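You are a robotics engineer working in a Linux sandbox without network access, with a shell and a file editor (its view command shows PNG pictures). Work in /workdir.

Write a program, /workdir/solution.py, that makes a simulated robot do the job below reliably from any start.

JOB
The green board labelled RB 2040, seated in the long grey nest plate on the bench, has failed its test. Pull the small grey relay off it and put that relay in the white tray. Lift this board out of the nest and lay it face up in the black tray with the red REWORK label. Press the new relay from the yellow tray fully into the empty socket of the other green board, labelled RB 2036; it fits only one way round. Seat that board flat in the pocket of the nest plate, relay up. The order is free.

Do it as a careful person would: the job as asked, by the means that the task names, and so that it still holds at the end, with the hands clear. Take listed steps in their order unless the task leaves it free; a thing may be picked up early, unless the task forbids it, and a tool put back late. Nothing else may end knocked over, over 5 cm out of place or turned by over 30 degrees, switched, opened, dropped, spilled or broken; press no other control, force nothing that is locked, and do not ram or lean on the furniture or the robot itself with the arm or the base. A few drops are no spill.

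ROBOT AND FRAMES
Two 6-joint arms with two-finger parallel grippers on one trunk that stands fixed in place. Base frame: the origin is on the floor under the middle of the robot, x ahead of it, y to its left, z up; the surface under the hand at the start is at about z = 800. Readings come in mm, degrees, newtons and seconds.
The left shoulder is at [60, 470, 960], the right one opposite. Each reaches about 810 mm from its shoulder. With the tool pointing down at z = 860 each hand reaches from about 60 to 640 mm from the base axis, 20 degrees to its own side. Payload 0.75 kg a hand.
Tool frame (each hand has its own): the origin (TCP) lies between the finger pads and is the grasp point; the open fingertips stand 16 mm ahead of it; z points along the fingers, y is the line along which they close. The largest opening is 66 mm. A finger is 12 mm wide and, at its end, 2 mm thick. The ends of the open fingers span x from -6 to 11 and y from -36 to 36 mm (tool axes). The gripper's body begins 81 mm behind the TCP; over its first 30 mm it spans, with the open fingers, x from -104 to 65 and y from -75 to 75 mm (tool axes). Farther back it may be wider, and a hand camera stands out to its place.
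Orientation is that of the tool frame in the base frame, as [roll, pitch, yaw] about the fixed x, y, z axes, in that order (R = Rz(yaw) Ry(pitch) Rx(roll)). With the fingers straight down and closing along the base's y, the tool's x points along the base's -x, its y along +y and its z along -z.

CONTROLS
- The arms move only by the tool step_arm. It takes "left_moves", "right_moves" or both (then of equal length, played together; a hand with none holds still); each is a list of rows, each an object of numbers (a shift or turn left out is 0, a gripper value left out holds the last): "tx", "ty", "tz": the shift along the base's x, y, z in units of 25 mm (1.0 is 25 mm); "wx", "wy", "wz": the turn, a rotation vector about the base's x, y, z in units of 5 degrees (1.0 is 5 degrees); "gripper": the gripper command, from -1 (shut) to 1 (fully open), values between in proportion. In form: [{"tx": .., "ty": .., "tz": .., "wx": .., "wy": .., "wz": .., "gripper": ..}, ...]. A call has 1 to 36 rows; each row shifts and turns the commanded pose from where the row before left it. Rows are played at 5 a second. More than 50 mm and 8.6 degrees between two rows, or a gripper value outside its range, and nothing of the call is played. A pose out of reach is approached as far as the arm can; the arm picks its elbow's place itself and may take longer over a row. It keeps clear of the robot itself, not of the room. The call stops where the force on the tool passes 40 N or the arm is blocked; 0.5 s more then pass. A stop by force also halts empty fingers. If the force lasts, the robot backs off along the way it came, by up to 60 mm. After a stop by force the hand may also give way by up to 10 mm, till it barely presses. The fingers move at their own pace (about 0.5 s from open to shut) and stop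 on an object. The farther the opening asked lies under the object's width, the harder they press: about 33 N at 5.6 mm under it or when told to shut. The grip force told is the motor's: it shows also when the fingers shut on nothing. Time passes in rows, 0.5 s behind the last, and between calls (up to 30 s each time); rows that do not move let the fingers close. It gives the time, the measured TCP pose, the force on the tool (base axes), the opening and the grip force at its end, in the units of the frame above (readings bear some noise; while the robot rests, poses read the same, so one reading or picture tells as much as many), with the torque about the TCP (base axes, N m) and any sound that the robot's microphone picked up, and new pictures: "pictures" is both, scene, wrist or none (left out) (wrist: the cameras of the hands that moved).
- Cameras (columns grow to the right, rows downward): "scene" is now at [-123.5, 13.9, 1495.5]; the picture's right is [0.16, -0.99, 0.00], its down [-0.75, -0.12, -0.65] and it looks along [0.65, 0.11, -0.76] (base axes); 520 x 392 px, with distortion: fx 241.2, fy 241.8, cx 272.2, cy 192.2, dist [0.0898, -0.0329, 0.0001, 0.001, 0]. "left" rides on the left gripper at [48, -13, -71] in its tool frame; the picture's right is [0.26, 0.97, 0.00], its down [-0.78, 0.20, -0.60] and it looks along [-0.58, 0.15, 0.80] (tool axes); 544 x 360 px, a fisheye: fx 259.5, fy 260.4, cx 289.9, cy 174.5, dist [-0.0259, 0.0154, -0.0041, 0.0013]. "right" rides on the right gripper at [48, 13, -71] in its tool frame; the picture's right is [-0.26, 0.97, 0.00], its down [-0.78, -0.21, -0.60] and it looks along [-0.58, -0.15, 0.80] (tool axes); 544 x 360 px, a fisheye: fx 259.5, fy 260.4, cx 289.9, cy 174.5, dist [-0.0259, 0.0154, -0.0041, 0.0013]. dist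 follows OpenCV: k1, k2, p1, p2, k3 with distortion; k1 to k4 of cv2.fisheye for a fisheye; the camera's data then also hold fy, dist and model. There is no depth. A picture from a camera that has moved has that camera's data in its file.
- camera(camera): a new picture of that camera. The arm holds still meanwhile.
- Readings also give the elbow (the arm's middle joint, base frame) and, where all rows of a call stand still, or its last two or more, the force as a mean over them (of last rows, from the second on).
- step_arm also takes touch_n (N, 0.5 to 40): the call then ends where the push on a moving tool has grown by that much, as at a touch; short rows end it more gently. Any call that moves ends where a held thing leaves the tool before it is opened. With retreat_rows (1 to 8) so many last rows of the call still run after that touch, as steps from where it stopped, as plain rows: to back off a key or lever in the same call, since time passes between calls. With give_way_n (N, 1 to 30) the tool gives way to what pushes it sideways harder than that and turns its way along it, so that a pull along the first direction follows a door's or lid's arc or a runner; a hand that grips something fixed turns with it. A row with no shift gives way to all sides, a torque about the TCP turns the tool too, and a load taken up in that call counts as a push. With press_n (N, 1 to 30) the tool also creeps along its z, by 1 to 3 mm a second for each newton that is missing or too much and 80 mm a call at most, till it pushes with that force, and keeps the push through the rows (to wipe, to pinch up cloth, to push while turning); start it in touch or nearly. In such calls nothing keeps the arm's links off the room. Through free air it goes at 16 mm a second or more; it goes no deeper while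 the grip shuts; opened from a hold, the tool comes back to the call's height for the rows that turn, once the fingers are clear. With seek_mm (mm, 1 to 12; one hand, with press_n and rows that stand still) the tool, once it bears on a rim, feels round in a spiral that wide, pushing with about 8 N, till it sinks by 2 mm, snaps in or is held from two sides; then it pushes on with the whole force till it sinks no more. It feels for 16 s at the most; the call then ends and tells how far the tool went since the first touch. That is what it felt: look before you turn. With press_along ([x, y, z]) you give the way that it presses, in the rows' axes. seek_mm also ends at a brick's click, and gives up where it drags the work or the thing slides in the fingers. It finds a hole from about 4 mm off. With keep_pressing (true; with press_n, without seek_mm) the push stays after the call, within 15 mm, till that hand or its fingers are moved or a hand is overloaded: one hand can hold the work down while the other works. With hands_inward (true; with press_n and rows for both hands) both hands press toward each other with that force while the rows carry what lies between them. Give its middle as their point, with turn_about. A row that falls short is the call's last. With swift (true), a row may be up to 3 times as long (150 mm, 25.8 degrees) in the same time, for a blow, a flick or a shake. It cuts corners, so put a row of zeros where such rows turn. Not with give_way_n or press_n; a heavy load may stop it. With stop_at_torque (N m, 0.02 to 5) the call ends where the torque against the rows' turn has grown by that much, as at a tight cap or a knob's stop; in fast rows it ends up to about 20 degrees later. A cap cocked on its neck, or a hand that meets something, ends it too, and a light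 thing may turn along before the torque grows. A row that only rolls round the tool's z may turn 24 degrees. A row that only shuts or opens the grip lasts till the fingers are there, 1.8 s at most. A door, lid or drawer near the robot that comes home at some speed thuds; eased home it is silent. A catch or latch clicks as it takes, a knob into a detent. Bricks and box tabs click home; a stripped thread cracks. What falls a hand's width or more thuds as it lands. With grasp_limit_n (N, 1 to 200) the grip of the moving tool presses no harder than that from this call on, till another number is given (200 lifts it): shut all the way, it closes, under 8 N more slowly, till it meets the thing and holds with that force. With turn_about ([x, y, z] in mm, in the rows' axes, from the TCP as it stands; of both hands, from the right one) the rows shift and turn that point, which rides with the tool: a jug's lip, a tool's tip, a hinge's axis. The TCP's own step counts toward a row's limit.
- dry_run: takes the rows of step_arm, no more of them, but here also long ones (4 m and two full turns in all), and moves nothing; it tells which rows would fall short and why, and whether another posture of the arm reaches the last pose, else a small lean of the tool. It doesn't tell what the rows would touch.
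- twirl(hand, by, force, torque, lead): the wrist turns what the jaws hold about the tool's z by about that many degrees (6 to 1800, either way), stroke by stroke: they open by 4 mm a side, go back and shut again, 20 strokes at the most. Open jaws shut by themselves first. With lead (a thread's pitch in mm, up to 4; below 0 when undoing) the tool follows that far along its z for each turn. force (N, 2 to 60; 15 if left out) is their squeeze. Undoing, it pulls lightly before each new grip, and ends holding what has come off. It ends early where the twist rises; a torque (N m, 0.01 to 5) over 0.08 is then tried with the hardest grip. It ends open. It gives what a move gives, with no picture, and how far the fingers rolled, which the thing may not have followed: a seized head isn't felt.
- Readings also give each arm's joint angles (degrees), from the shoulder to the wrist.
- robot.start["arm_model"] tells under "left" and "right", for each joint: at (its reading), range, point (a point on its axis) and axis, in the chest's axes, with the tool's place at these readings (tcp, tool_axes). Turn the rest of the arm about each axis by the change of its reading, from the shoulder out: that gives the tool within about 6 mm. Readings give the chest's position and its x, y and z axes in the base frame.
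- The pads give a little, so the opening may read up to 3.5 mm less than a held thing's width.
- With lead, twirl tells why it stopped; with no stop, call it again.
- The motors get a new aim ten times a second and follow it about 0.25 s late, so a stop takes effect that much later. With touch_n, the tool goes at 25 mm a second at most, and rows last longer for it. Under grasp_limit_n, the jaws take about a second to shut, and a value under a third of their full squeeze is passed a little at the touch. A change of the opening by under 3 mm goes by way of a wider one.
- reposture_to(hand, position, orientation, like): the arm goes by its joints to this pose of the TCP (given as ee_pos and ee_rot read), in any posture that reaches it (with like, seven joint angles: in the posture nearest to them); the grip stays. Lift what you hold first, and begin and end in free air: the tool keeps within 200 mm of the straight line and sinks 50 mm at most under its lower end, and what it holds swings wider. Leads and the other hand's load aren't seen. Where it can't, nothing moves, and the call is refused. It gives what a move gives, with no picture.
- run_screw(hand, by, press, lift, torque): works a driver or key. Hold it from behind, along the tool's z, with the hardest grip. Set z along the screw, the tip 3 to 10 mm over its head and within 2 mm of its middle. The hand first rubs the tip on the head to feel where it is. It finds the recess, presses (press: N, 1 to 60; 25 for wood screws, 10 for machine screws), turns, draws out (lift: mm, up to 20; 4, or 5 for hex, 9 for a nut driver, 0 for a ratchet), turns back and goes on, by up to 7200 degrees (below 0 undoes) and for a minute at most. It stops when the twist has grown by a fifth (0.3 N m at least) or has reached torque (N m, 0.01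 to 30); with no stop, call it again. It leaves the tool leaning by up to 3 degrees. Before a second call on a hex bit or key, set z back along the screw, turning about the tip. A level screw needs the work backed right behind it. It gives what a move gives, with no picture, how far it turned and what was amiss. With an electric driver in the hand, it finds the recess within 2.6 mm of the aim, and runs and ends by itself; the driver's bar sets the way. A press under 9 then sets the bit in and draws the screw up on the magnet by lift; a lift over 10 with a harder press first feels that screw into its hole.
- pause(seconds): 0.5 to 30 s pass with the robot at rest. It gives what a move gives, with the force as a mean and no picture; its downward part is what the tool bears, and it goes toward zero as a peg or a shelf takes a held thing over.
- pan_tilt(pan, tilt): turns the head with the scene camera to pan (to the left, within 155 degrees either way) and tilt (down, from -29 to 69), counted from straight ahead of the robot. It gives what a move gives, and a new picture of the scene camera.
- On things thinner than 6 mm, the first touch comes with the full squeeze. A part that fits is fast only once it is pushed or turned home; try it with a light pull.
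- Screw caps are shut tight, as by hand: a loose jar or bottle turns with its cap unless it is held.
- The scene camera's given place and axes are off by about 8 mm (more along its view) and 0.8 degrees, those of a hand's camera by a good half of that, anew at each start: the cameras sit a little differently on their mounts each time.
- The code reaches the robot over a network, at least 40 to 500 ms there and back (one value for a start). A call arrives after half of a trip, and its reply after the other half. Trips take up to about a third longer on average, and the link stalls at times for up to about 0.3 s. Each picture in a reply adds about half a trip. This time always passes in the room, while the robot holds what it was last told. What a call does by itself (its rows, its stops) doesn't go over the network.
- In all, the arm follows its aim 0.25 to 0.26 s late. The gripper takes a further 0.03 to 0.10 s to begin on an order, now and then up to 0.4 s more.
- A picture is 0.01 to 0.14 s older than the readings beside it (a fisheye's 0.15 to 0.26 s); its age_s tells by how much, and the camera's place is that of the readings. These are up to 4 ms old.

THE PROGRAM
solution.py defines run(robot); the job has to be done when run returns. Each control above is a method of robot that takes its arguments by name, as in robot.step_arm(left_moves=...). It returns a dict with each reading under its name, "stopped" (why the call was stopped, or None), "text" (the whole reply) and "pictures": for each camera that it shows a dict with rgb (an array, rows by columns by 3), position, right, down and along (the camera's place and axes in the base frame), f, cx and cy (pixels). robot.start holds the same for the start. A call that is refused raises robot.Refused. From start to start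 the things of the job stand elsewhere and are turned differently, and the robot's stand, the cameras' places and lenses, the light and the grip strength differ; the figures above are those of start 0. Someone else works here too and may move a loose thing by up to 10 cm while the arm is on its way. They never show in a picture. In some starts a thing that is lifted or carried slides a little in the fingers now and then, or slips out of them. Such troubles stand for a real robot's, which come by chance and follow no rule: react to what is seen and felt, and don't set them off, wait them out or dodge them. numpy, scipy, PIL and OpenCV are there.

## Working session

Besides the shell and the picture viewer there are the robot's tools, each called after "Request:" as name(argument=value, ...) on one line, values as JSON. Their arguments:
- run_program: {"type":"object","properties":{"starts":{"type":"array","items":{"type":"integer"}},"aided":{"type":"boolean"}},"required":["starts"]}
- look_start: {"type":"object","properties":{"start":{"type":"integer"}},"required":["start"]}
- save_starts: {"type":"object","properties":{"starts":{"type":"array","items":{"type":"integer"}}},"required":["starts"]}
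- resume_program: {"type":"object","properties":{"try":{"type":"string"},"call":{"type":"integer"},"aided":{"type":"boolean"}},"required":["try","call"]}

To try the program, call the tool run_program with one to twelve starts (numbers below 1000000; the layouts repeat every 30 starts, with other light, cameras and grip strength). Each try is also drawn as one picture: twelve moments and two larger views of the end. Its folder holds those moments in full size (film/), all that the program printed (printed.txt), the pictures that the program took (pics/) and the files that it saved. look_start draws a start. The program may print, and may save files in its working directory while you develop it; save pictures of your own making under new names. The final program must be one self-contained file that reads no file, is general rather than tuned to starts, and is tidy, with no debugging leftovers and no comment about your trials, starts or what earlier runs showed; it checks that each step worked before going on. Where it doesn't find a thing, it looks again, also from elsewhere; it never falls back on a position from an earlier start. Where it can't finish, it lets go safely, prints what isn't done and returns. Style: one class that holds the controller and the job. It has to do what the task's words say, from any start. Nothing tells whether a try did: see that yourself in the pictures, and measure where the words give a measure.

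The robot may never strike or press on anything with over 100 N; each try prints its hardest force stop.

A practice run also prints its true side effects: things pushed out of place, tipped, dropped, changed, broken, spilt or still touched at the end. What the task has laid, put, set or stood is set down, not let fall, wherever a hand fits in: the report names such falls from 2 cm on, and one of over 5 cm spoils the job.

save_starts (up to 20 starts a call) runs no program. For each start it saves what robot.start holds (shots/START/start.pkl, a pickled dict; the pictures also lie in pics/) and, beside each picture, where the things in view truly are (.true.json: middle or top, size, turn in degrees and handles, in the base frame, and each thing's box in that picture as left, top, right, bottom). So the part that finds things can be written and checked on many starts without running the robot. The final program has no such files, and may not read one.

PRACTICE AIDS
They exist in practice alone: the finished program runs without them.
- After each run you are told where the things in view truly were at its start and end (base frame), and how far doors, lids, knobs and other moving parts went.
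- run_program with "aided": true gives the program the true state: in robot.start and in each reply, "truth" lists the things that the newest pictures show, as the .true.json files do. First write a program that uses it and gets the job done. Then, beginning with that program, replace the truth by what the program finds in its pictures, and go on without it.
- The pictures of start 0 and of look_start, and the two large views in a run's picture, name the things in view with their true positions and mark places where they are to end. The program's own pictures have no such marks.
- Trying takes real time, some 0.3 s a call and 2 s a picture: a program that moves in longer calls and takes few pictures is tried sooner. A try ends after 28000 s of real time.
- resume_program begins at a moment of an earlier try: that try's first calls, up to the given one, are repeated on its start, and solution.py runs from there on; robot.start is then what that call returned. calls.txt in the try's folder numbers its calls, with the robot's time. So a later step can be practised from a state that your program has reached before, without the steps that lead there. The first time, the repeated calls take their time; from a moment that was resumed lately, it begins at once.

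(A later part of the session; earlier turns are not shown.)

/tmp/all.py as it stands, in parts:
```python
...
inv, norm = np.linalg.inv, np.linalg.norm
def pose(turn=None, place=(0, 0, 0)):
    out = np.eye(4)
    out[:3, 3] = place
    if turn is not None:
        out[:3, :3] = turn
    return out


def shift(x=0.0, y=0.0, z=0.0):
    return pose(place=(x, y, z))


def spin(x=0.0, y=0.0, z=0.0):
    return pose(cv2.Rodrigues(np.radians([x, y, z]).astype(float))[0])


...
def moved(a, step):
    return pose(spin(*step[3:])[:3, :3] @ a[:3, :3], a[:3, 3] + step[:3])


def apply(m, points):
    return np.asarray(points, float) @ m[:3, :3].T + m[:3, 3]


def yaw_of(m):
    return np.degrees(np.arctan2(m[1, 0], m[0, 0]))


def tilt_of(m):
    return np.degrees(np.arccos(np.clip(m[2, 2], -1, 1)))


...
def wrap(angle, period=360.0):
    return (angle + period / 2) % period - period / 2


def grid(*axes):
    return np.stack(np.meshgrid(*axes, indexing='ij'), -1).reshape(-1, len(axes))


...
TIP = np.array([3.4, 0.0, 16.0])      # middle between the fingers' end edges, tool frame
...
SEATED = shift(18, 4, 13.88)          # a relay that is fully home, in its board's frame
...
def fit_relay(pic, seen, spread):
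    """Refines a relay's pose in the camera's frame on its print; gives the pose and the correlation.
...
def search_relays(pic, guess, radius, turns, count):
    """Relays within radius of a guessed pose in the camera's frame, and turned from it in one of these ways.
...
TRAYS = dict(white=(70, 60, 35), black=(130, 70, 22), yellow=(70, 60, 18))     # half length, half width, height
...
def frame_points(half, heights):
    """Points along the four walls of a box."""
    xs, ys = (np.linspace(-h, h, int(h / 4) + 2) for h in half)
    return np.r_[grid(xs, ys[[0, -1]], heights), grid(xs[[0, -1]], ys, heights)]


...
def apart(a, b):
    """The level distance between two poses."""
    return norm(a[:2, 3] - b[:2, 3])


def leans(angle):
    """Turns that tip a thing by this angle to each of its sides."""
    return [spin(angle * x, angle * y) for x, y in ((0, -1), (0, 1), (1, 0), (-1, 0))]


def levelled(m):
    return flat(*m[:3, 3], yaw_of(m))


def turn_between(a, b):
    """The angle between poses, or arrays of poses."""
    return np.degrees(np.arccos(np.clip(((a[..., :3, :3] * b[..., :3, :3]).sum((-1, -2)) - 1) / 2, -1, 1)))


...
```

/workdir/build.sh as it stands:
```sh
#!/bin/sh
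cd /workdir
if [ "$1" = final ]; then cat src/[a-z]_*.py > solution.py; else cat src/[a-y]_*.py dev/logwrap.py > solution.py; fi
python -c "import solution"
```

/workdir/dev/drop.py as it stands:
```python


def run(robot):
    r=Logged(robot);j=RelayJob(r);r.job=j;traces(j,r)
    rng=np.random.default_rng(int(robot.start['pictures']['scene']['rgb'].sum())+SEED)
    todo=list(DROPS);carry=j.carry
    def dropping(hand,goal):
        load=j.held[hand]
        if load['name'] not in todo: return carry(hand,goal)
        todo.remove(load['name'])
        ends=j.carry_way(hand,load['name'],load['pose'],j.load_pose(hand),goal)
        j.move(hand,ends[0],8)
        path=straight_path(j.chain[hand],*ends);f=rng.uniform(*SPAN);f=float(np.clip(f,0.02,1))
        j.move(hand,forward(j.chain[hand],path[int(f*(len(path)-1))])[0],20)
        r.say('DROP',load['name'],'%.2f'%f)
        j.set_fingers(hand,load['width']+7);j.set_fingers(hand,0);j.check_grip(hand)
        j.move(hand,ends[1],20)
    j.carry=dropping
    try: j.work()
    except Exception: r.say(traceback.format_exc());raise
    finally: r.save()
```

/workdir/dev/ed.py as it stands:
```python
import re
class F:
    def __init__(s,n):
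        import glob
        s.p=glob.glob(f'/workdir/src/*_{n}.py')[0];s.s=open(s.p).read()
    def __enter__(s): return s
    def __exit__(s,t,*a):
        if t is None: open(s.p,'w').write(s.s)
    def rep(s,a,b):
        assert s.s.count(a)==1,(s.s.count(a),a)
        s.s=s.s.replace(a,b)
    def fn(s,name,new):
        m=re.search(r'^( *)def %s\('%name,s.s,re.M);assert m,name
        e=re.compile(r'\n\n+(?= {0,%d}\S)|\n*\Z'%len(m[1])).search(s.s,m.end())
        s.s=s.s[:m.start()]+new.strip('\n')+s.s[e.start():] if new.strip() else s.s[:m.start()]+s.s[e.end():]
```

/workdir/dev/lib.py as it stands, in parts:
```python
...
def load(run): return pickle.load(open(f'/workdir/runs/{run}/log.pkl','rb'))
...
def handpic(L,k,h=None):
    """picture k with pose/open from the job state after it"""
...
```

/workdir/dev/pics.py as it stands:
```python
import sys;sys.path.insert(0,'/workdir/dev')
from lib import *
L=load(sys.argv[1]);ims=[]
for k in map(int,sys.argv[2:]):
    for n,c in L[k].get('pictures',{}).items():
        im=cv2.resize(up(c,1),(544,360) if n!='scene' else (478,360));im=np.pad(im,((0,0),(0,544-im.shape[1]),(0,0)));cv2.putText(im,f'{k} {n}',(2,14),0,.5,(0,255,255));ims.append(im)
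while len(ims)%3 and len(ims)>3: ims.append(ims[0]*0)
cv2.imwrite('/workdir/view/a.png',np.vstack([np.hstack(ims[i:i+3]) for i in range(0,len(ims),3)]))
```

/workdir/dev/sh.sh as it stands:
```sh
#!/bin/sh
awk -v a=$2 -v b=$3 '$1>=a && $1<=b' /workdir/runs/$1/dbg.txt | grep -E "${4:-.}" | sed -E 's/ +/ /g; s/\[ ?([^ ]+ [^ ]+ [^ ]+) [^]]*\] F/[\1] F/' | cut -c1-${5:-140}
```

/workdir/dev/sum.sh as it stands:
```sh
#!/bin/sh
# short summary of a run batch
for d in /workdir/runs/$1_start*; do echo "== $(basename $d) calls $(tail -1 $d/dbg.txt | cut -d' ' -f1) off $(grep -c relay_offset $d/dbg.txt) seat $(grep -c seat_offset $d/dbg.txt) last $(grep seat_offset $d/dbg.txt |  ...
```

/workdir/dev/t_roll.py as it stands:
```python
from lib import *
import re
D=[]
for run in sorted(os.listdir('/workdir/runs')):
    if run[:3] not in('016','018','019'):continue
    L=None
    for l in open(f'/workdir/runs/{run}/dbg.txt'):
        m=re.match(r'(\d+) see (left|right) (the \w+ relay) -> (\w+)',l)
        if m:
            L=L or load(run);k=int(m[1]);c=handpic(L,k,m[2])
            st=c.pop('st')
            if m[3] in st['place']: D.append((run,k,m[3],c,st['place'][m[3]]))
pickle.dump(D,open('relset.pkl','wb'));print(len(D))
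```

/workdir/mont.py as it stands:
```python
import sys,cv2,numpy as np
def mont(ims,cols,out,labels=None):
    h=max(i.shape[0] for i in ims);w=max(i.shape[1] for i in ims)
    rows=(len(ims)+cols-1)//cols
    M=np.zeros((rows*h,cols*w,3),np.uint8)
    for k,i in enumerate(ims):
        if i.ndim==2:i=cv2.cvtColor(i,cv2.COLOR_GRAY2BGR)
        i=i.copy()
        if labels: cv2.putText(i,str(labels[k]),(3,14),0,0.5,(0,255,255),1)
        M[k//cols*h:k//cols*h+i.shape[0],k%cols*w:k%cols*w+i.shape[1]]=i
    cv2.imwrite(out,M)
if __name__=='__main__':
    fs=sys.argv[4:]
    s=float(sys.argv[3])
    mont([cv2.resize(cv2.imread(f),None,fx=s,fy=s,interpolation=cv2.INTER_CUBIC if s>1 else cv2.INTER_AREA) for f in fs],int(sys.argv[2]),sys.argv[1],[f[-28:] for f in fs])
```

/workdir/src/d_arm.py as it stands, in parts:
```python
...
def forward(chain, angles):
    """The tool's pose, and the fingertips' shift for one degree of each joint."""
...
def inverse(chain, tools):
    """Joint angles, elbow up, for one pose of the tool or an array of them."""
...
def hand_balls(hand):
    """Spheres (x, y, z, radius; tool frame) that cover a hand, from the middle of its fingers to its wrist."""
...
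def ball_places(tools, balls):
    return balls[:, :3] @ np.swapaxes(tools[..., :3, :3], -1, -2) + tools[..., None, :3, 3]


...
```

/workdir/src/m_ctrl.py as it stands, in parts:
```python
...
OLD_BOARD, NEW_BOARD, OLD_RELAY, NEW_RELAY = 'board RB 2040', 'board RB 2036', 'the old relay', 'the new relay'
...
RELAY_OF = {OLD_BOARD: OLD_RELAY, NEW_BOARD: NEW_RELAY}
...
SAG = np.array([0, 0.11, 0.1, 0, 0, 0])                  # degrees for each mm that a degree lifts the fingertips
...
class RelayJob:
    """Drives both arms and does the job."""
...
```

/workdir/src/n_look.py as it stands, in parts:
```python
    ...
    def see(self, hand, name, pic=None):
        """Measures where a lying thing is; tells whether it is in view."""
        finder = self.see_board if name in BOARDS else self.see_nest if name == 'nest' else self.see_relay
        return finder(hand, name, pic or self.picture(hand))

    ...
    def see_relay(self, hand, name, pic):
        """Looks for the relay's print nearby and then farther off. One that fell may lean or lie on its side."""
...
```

```bash
cd /workdir; dev/sum.sh 021 110 12 | grep -v slipped; dev/sh.sh 021_start33 0 75 "TRUE white|DROP|look_over|see . relay|TRUE relay 3[12]" 110 | tail -12; cd dev; python pics.py 021_start33 $(grep "see right the old relay" ../runs/021_start33/dbg.txt | head -6 | cut -d' ' -f1)
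```

```text
== 021_start30 calls 201 off 4 seat 5 last  (-0.7,-0.4,0.1 y-0.1 t0.4) 
64 DROP the old relay 0.02
122 DROP the new relay 0.41
== 021_start32 calls 181 off 5 seat 5 last  (0.7,0.6,0.0 y-0.1 t0.4) 
66 DROP the old relay 0.89
100 DROP the new relay 0.02
== 021_start33 calls 240 off 4 seat 5 last  (0.4,0.8,-0.1 y0.1 t0.1) 
60 DROP the old relay 0.52
79 TROUBLE locate the old relay is not to be seen near [327. -67.]
97 TROUBLE locate the old relay is not to be seen near [327. -67.]
114 TROUBLE locate the old relay is not to be seen near [327. -67.]
132 TROUBLE locate the old relay is not to be seen near [327. -67.]
161 DROP the new relay 0.09
== 021_start35 calls 225 off 6 seat 6 last  (-0.4,-0.7,0.1 y0.1 t0.4) 
90 DROP the old relay 0.99
122 DROP the new relay 0.40
== 021_start36 calls 206 off 4 seat 5 last  (-0.1,-0.8,-0.0 y0.1 t0.1) 
64 DROP the old relay 0.22
72 TROUBLE pick the old relay does not show under the left hand
133 DROP the new relay 0.02
== 021_start37 calls 199 off 5 seat 5 last  (-0.6,0.2,0.0 y0.7 t0.1) 
65 DROP the old relay 0.72
73 TROUBLE pick the old relay is no longer where it was
120 DROP the new relay 0.72
13 look_over -> False 
21 TRUE relay 323 -157 860 89 1
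22 look_over -> False 
24 TRUE relay 322 -160 824 89 1
25 TRUE relay 323 -159 814 89 1
47 TRUE white 291 27 91 0
53 TRUE relay 323 -159 836 89 1
59 TRUE relay 322 -160 852 90 1
60 TRUE relay 320 -65 850 90 1
60 DROP the old relay 0.52
61 TRUE relay 321 -58 814 -94 90
64 look_over -> True 
```

View /workdir/view/a.png

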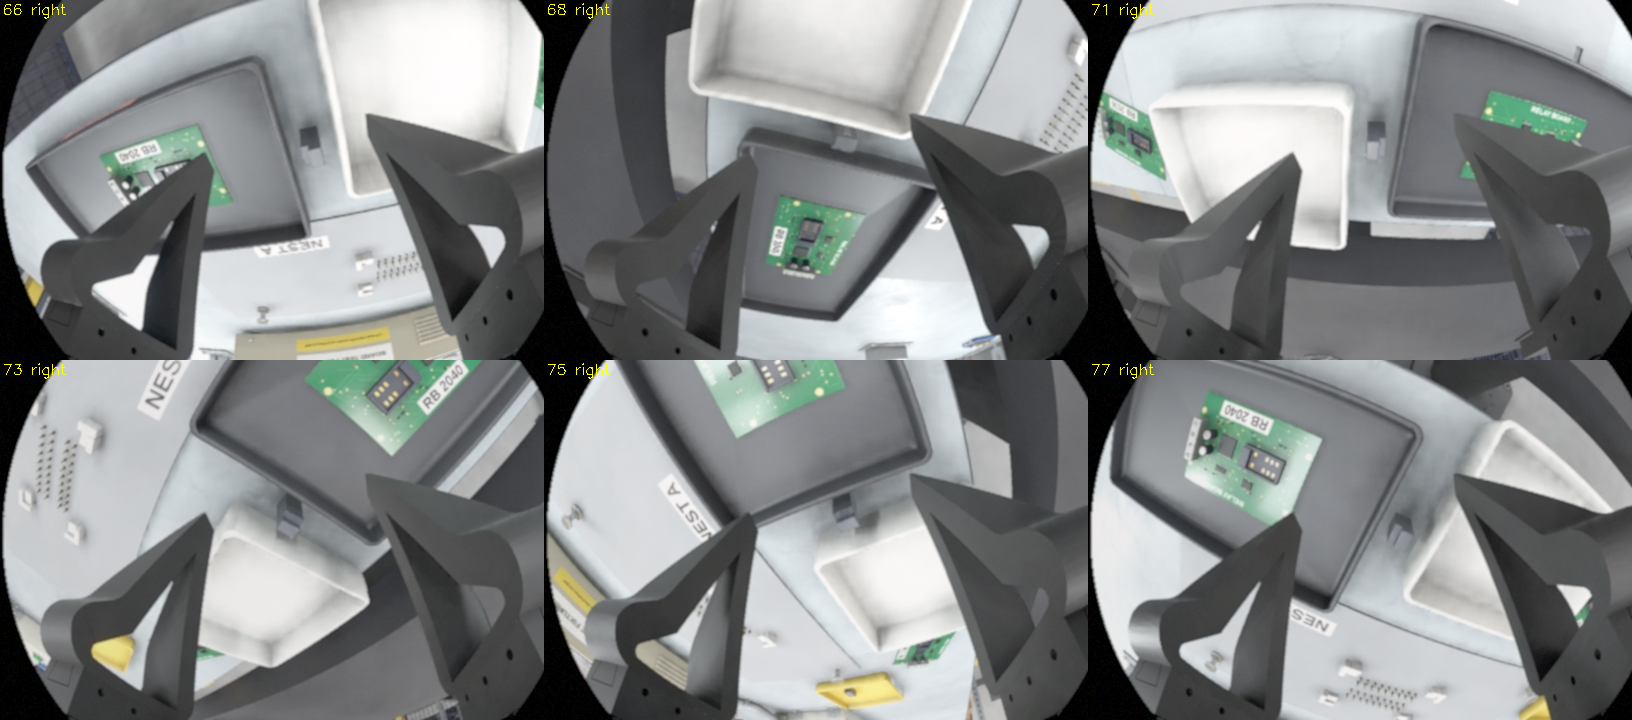

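```bash
cd /workdir; dev/sh.sh 021_start33 41 50 "TRUE|move|travel|pick" 120; cat dev/moved.py; cd dev; python - <<'E'
from lib import *
L=load('021_start33')
for k,o in enumerate(L[:50]):
    for t in o.get('truth') or []:
        if t['name']=='weighing tray' and k>20: print(k,o.get('t'),t['centre'],end=' | ')
E
cd ..; echo; dev/sh.sh 021_start36 64 92 "TRUE|see |pick|plan|TROUBLE" 130;  dev/sh.sh 021_start37 65 90 "TRUE|see |pick|plan|TROUBLE" 130
```

```text
41 travel right H(328.3,-164.1,860.4 y89 p-32 r-0) 28.00 -> [0.3 -3.3 -0.8] F [ 3 3 -3]
43 move right H(327.8,-162.2,829.8 y89 p-32 r0) 10 -> [0.7 -1. -0.1] F [4 2 0]
45 move right H(328.3,-161.4,816.5 y89 p-32 r0) 3 -> [-1. -1.1 0.] F [2 2 1]
46 pick right OB H(18.0,4.0,9.8 y0 p-32 r0) -> 11.80
47 TRUE white 291 27 91 0
47 travel left H(310.9,-37.9,881.8 y89 p42 r-0) 30 -> [1.6 2.6 -2.1] F [ 0 1 -1]
48 move left H(310.9,-122.9,833.0 y89 p42 r-0) 12 -> [-1.4 0.9 -1.3] F [-5 6 0]
50 move left H(311.3,-131.1,813.4 y90 p42 r-0) 5 -> [0.2 0.6 -0.5] F [-7 12 0]
from lib import *
for run in sorted(os.path.basename(os.path.dirname(p)) for a in sys.argv[1:] for p in glob.glob(f'../runs/{a}*/log.pkl')):
    L=load(run);last={};out=[]
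    for k,o in enumerate(L):
        st=pickle.loads(o['state']) if isinstance(o.get('state'),bytes) else {}
        heldn=[v['name'] for v in st.get('held',{}).values() if v]
        if OLD_BOARD in heldn: last.pop('relay board',None)
        if NEW_BOARD in heldn: last.pop('empty-socket board',None)
        for t in o.get('truth') or []:
            n=t['name']
            if n in('weighing tray','rework tray','relay tray','nest plate','relay board','empty-socket board'):
                v=np.array(t.get('centre',t.get('top'))[:2])
                if n in last and norm(v-last[n][1])>15: out.append(f"{n} calls {last[n][0]}-{k} t={[p for p in L[:k+1] if 't' in p][-1]['t']} by {v-last[n][1]} turn {t['yaw']-last[n][2]}")
                last[n]=k,v,t['yaw']
    if out: print(run,out)
21 70.8 [320.0, 18.0, 817.0] | 22 None [320.0, 18.0, 817.0] | 23 None [320.0, 18.0, 817.0] | 24 77.1 [320.0, 18.0, 817.0] | 25 80.0 [320.0, 18.0, 817.0] | 26 81.7 [320.0, 18.0, 817.0] | 27 83.2 [320.0, 18.0, 817.0] | 28 86.1 [320.0, 18.0, 817.0] | 29 88.4 [320.0, 18.0, 817.0] | 30 None [320.0, 18.0, 817.0] | 31 96.7 [320.0, 18.0, 817.0] | 32 98.1 [320.0, 18.0, 817.0] | 33 100.0 [320.0, 18.0, 817.0] | 34 None [320.0, 18.0, 817.0] | 35 105.5 [320.0, 18.0, 817.0] | 36 None [320.0, 18.0, 817.0] | 37 110.3 [320.0, 18.0, 817.0] | 38 None [320.0, 18.0, 817.0] | 39 114.7 [320.0, 18.0, 817.0] | 40 None [320.0, 18.0, 817.0] | 41 118.7 [320.0, 18.0, 817.0] | 42 None [320.0, 18.0, 817.0] | 43 121.9 [320.0, 18.0, 817.0] | 44 None [320.0, 18.0, 817.0] | 45 125.1 [320.0, 18.0, 817.0] | 46 126.6 [320.0, 18.0, 817.0] | 47 134.1 [291.0, 27.0, 817.0] | 48 138.2 [291.0, 27.0, 817.0] | 49 None [291.0, 27.0, 817.0] | 
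64 TRUE relay 315 2 852 -94 1
65 TRUE relay 316 -8 818 -87 23
66 TROUBLE remove_old_relay the old relay slipped out of the left hand
70 see left the old relay -> True (314.1,-9.8,815.7 y-100.9 t0.0)
70 plan_carry the old relay .. -> left H(0.0,0.0,-6.7 y0 p0 r0) (273.6,175.9,816.0 y-108.0 t0.0) True 
72 see left the old relay -> False (314.1,-9.8,815.7 y-100.9 t0.0)
72 TROUBLE pick the old relay does not show under the left hand
76 see right the old relay -> False (314.1,-9.8,815.7 y-100.9 t0.0)
78 see right the old relay -> True (312.5,-15.7,832.8 y-96.9 t0.0)
78 plan_carry the old relay .. -> left H(0.0,0.0,-6.0 y180 p8 r0) (273.6,175.9,816.0 y-93.0 t0.0) True 
81 see left the old relay -> False (312.5,-15.7,832.8 y-96.9 t0.0)
83 see left the old relay -> True (309.6,-10.7,824.2 y-86.6 t0.0)
83 plan_carry the old relay .. -> left H(0.0,0.0,-6.0 y180 p8 r0) (273.6,175.9,816.0 y-93.0 t0.0) True 
85 see left the old relay -> True (310.1,-11.4,826.1 y-84.7 t0.0)
87 see left the old relay -> True (310.3,-11.9,827.5 y-83.6 t0.0)
89 TRUE relay 317 -8 818 -85 22
89 pick left the old relay H(0.0,0.0,-6.0 y180 p8 r0) -> 11.40
90 TRUE relay 317 -7 848 -85 22
91 TRUE relay 283 179 852 -94 22
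65 TRUE relay 330 141 849 91 1
66 TRUE relay 339 126 806 114 0
67 TROUBLE remove_old_relay the old relay slipped out of the left hand
71 see left the old relay -> True (340.6,118.2,805.7 y-66.7 t0.0)
71 plan_carry the old relay .. -> left H(0.0,0.0,-4.7 y0 p24 r0) (309.8,204.2,816.0 y-60.0 t0.0) True 
73 see left the old relay -> True (337.1,115.8,813.5 y113.1 t0.0)
73 TROUBLE pick the old relay is no longer where it was
77 see left the old relay -> True (336.9,115.8,813.7 y113.7 t0.0)
77 plan_carry the old relay .. -> left H(0.0,0.0,-4.7 y180 p24 r0) (309.8,204.2,816.0 y120.0 t0.0) True 
79 see left the old relay -> True (337.4,115.5,813.1 y113.2 t0.0)
81 see left the old relay -> True (337.1,116.1,813.5 y113.3 t0.0)
83 pick left the old relay H(0.0,0.0,-4.7 y180 p24 r0) -> 11.50
84 TRUE relay 339 128 847 114 0
85 TRUE relay 309 217 848 121 0
88 TRUE relay 311 213 823 121 0
89 TRUE relay 310 213 810 121 0
```

```bash
cd /workdir/dev; cat ../src/d_arm.py | sed -n '55,103p'; cat > t_clear.py <<'E'
from lib import *
run,k=sys.argv[1],int(sys.argv[2])
L=load(run);st=pickle.loads(L[k]['state']);h=[a for a in L[k]['kw'] if a.endswith('_moves')][0][:-6]
C=st['command'][h];ch=st['chain'][h]
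pts=apply(st['place']['white'],frame_points(TRAYS['white'][:2],[35]));print('white est',st['place']['white'][:3,3])
for r in L[k]['kw'][h+'_moves']:
    C=moved(C,np.array([r['tx']*25,r['ty']*25,r['tz']*25,r['wx']*5,r['wy']*5,r['wz']*5]))
    a=inverse(ch,C);sl=forward(ch,a)[1];T=forward(ch,a+st['offsets'][h]-SAG*sl[2])[0];b=hand_balls(h);p=ball_places(T,b)
    d=cKDTree(pts).query(p)[0]-b[:,3]
    if d.min()<60: print(apply(T,TIP).round(),'clear %.0f'%d.min(),b[d.argmin()])
E
python t_clear.py 021_start33 47; python moved.py 019 02
```

```text
    for yaw in (swing, swing - np.copysign(360, swing)):
        for share in (t, np.clip(4 * t, 0, 1), np.clip(4 * t - 3, 0, 1), np.clip(4 * t - 1.5, 0, 1)):
            turns = (Rotation.from_rotvec(share * [0, 0, yaw], degrees=True)
                     * Rotation.from_rotvec(share * lean, degrees=True))
            tools[:, :3, :3] = turns.as_matrix() @ start[:3, :3]
            tools[:, :3, 3] = (1 - t) * apply(start, TIP) + t * apply(goal, TIP) - tools[:, :3, :3] @ TIP
            path = inverse(chain, tools)
            if (spare_angle(path).min() > min(0, spare_angle(ends[0])) - 1 and path[:, 2].min() > 12
                    and abs(np.diff(path, axis=0)).max() < 60):
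                return path
    return None


def paced(chain, path, step):
    """The path in rows that start and end gently and go at most step millimetres each."""
    ends = [apply(forward(chain, angles)[0], TIP) for angles in path[[0, -1]]]
    turns = abs(np.diff(path, axis=0))
    effort = np.maximum(norm(turns, axis=1) / min(8.0, step / 2), norm(ends[1] - ends[0]) / len(turns) / step)
    effort = np.r_[0, np.cumsum(effort + 1e-9)]
    t = np.linspace(0, 1, max(2, int(np.ceil(1.5 * effort[-1]))) + 1)
    return np.array([np.interp(t * t * (3 - 2 * t) * effort[-1], effort, joint) for joint in path.T]).T


def hand_at(point, yaw=0.0, pitch=0.0, roll=0.0):
    """The tool's pose with its fingertips at point; the camera looks toward yaw, pitch leans the hand away from it."""
    return shift(*point) @ spin(z=yaw) @ spin(x=roll) @ spin(y=pitch) @ DOWN @ shift(*-TIP)


def hand_balls(hand):
    """Spheres (x, y, z, radius; tool frame) that cover a hand, from the middle of its fingers to its wrist."""
    side = -1 if hand == 'left' else 1
    pairs = [(1, 14, -12, 12), (0, 19, -30, 17), (-1, 24, -52, 24), (-3, 20, -90, 22), (-3, 58, -90, 21),
             (-88, 10, -113, 21), (-60, 10, -122, 18)]
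    singles = [(2, 0, 2, 4), (51, 13 * side, -81, 15), (-12, 0, -118, 32), (0, 0, -160, 45), (0, 0, -195, 40)]
    return np.r_[pairs, np.multiply(pairs, (1, -1, 1, 1)), singles]


def ball_places(tools, balls):
    return balls[:, :3] @ np.swapaxes(tools[..., :3, :3], -1, -2) + tools[..., None, :3, 3]


def hands_apart(left, right):
    """The free distance between the hands at these poses, or arrays of poses, with a margin around their bodies."""
    a, b = hand_balls('left'), hand_balls('right')
    distance = norm(ball_places(left, a)[..., :, None, :] - ball_places(right, b)[..., None, :, :], axis=-1)
    radii = a[:, 3] + 8 * (a[:, 2] < -60)
    return (distance - radii[:, None] - radii).min((-1, -2))


white est [326.11  24.44 800.  ]
[306. -12. 878.] clear 58 [  1  14 -12  12]
[308. -22. 875.] clear 55 [  1  14 -12  12]
[308. -30. 873.] clear 50 [2 0 2 4]
[309. -35. 872.] clear 47 [2 0 2 4]
[309. -36. 871.] clear 46 [2 0 2 4]
[309. -36. 871.] clear 46 [2 0 2 4]
[309. -36. 871.] clear 46 [2 0 2 4]
[309. -36. 878.] clear 52 [2 0 2 4]
019_start10 ['weighing tray calls 46-47 t=138.4 by [12. 28.] turn 0.0']
021_start33 ['weighing tray calls 46-47 t=134.1 by [-29.   9.] turn 1.0']
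021_start36 ['empty-socket board calls 112-113 t=400.8 by [ 2. 98.] turn -3.0']
```

```bash
cd /workdir/dev; python t_clear.py 019_start10 47 | tail -3; sed -i "s/not in('016','018','019')/not in('019','020','021')/" t_roll.py; python t_roll.py; cat > t_roll3.py <<'E'
from lib import *
D=pickle.load(open('relset.pkl','rb'));G=[]
for run,k,name,pic,place in D:
    if run=='021_start33' and 80<k<140: continue
    guess=inv(pic['pose'])@levelled(place)
    f=search_relays(pic,guess,20,[spin(z=yaw) for yaw in range(0,360,5)],4)
    s,m=max(f,key=lambda x:x[1],default=(guess,0))
    s2,m2=max([fit_relay(pic,a,[3,3,3,20,20,5]) for a,_ in f],key=lambda x:x[1],default=(guess,0))
    if m2-m>0.003 or m<0.95: print(run,k,name[4:7],'%.3f %.3f tilt %.0f'%(m,m2,tilt_of(pic['pose']@s2)),(pic['pose']@s2)[:3,3].round(),'%.0f'%yaw_of(pic['pose']@s2))
    else: G.append(m2-m)
print(len(G),max(G))
E
python t_roll3.py
```

```text
[315.  50. 875.] clear 46 [2 0 2 4]
[315.  50. 875.] clear 46 [2 0 2 4]
[314.  52. 879.] clear 49 [2 0 2 4]
69
019_start10 140 new 0.845 0.846 tilt 2 [277. 362. 814.] -90
020_start19 71 old 0.938 0.938 tilt 2 [ 311. -158.  816.] -172
021_start36 72 old 0.710 0.709 tilt 15 [311. -26. 812.] 96
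021_start36 85 old 0.984 0.988 tilt 15 [310. -11. 823.] -85
021_start36 87 old 0.976 0.986 tilt 19 [309. -10. 822.] -86
64 0.002056211919370221
```

```bash
cd /workdir/dev; python - <<'E'
from ed import F
with F('relay') as f:
    f.rep('''def body_light(''','''def fit_lean(pic, seen, match, axes):
    """Lets a fitted relay lean about its x and y by these shares, if that matches its print clearly better."""
    leaning, better = fit_relay(pic, seen, [3, 3, 3, *0.05 + 18 * np.abs(axes), 5])
    return (leaning, better - 0.003) if better - 0.003 > match else (seen, match)


def body_light(''')
with F('look') as f:
    f.fn('see_relay','''    def see_relay(self, hand, name, pic):
        """Looks for the relay's print nearby and then farther off. One that fell may lean, or lie on a side or an end."""
        others = [self.place[board] @ SEATED for board in self.plugged]
        others += [self.place[other] for other in RELAY_OF.values() if other != name and other in self.place]

        def search(about, radius, tips):
            found = []
            for tip in tips:
                turns = [spin(z=yaw) @ tip for yaw in range(0, 360, 5)]
                found += search_relays(pic, inv(pic['pose']) @ levelled(about), radius, turns, 3 + radius // 10)
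            found = [(seen, match) for seen, match in found
                     if match > 0.86 and all(apart(pic['pose'] @ seen, other) > 12 for other in others)]
            return max(found, key=lambda fit: fit[1] - 0.2 * body_light(pic, fit[0]), default=None)

        guess, upright, tipped = self.place[name], [pose()], leans(90)
        tiles = [(shift(*corner) @ guess, 32, tipped) for corner in grid((0, 60, -60), (0, 60, -60), [-3])]
        for about, radius, tips in [(guess, 12, upright + tipped), (guess, 110, upright)] + tiles:
            fit = search(about, radius, tips)
            if fit and radius > 12:
                fit = search(pic['pose'] @ fit[0], 4, upright + tipped)
            if fit:
                self.place[name] = pic['pose'] @ fit_lean(pic, *fit, (1, 1))[0]
                self.first_seen[hand, name] = dict(about=self.place[name])
                return True
        return False
''')
    f.rep('''                for seen, match in search_relays(pic, guess, 8, turns, 2):
                    pivoted, better = fit_relay(pic, seen, [3, 3, 3, *0.05 + 15 * abs(axis[:2]), 5])
                    best = max(best, (match, seen), (better - 0.003, pivoted), key=lambda fit: fit[0])
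                if best[0] > 0.93:
                    break
            load['pose'] = self.mount[hand] @ best[1]
''','''                fits = [fit_lean(pic, *fit, axis[:2]) for fit in search_relays(pic, guess, 8, turns, 2)]
                best = max([best] + fits, key=lambda fit: fit[1])
                if best[1] > 0.93:
                    break
            load['pose'] = self.mount[hand] @ best[0]
''')
    f.rep("(0.8, guess)   ","(guess, 0.8)   ")
with F('job') as f:
    f.rep("abs(wrap(yaw_of(planned) - yaw_of(self.place[name]))) > 15","turn_between(planned, self.place[name]) > 25")
E
cat > t_see.py <<'E'
from lib import *
def jobat(L,k):
    j=RelayJob.__new__(RelayJob);j.__dict__.update(pickle.loads(L[k]['state']));j.now=[p for p in L[:k+1] if 'left_ee_pos' in p][-1];return j
if __name__=='__main__':
    L=load(sys.argv[1]);name=dict(old=OLD_RELAY,new=NEW_RELAY,OB=OLD_BOARD,NB=NEW_BOARD)[sys.argv[2]]
    for k in map(int,sys.argv[3:]):
        j=jobat(L,k);c=handpic(L,k);t=time.time();ok=j.see(c['hand'],name,c);p=j.place[name]
        print(k,ok,p[:3,3].round(),'x',p[:3,0].round(1),'z',p[:3,2].round(1),'%.1fs'%(time.time()-t))
E
python t_see.py 021_start33 old 66 68 71 73 75 77 79;python t_see.py 021_start36 old 70 72 76 78 81 83 85 87; python t_see.py 021_start37 old 71 73; python t_see.py 019_start10 new 136 138 153 155
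```

```text
66 False [327. -67. 816.] x [0. 1. 0.] z [0. 0. 1.] 10.5s
68 False [327. -67. 816.] x [0. 1. 0.] z [0. 0. 1.] 10.1s
71 False [327. -67. 816.] x [0. 1. 0.] z [0. 0. 1.] 11.3s
73 False [327. -67. 816.] x [0. 1. 0.] z [0. 0. 1.] 11.5s
75 False [327. -67. 816.] x [0. 1. 0.] z [0. 0. 1.] 11.2s
77 False [327. -67. 816.] x [0. 1. 0.] z [0. 0. 1.] 10.3s
79 False [327. -67. 816.] x [0. 1. 0.] z [0. 0. 1.] 10.4s
70 True [312. -10. 819.] x [ 0.  -0.9 -0.3] z [-0.1 -0.3  0.9] 1.8s
72 False [314. -10. 816.] x [-0.2 -1.  -0. ] z [-0. -0.  1.] 9.0s
76 False [314. -10. 816.] x [-0.2 -1.  -0. ] z [-0. -0.  1.] 10.2s
78 True [316. -13. 825.] x [ 0.  -0.9 -0.4] z [-0.1 -0.4  0.9] 1.6s
81 False [312. -16. 833.] x [-0.1 -1.  -0. ] z [-0. -0.  1.] 8.9s
83 True [310. -11. 824.] x [ 0.1 -1.  -0. ] z [ 0. -0.  1.] 0.7s
85 True [310. -11. 823.] x [ 0.1 -1.  -0.1] z [ 0.2 -0.1  1. ] 0.7s
87 True [309. -10. 822.] x [ 0.1 -1.  -0.3] z [ 0.1 -0.3  0.9] 1.6s
71 True [342. 118. 803.] x [ 0.4 -0.9  0.1] z [-0.1  0.   1. ] 1.9s
73 True [337. 116. 813.] x [-0.4  0.9 -0. ] z [-0. -0.  1.] 0.7s
136 True [274. 363. 816.] x [ 0. -1.  0.] z [0. 0. 1.] 1.8s
138 True [275. 363. 816.] x [ 0. -1. -0.] z [-0. -0.  1.] 0.6s
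153 True [275. 363. 816.] x [ 0. -1. -0.] z [-0. -0.  1.] 0.6s
155 True [275. 363. 816.] x [ 0. -1. -0.] z [-0. -0.  1.] 0.6s
```

```bash
cd /workdir; ./build.sh; cat dev/drop.py >> solution.py; echo "SEED=0;DROPS=[OLD_BOARD,NEW_BOARD];SPAN=(0.05,1.05)" >> solution.py
```

```text
(no output)
```

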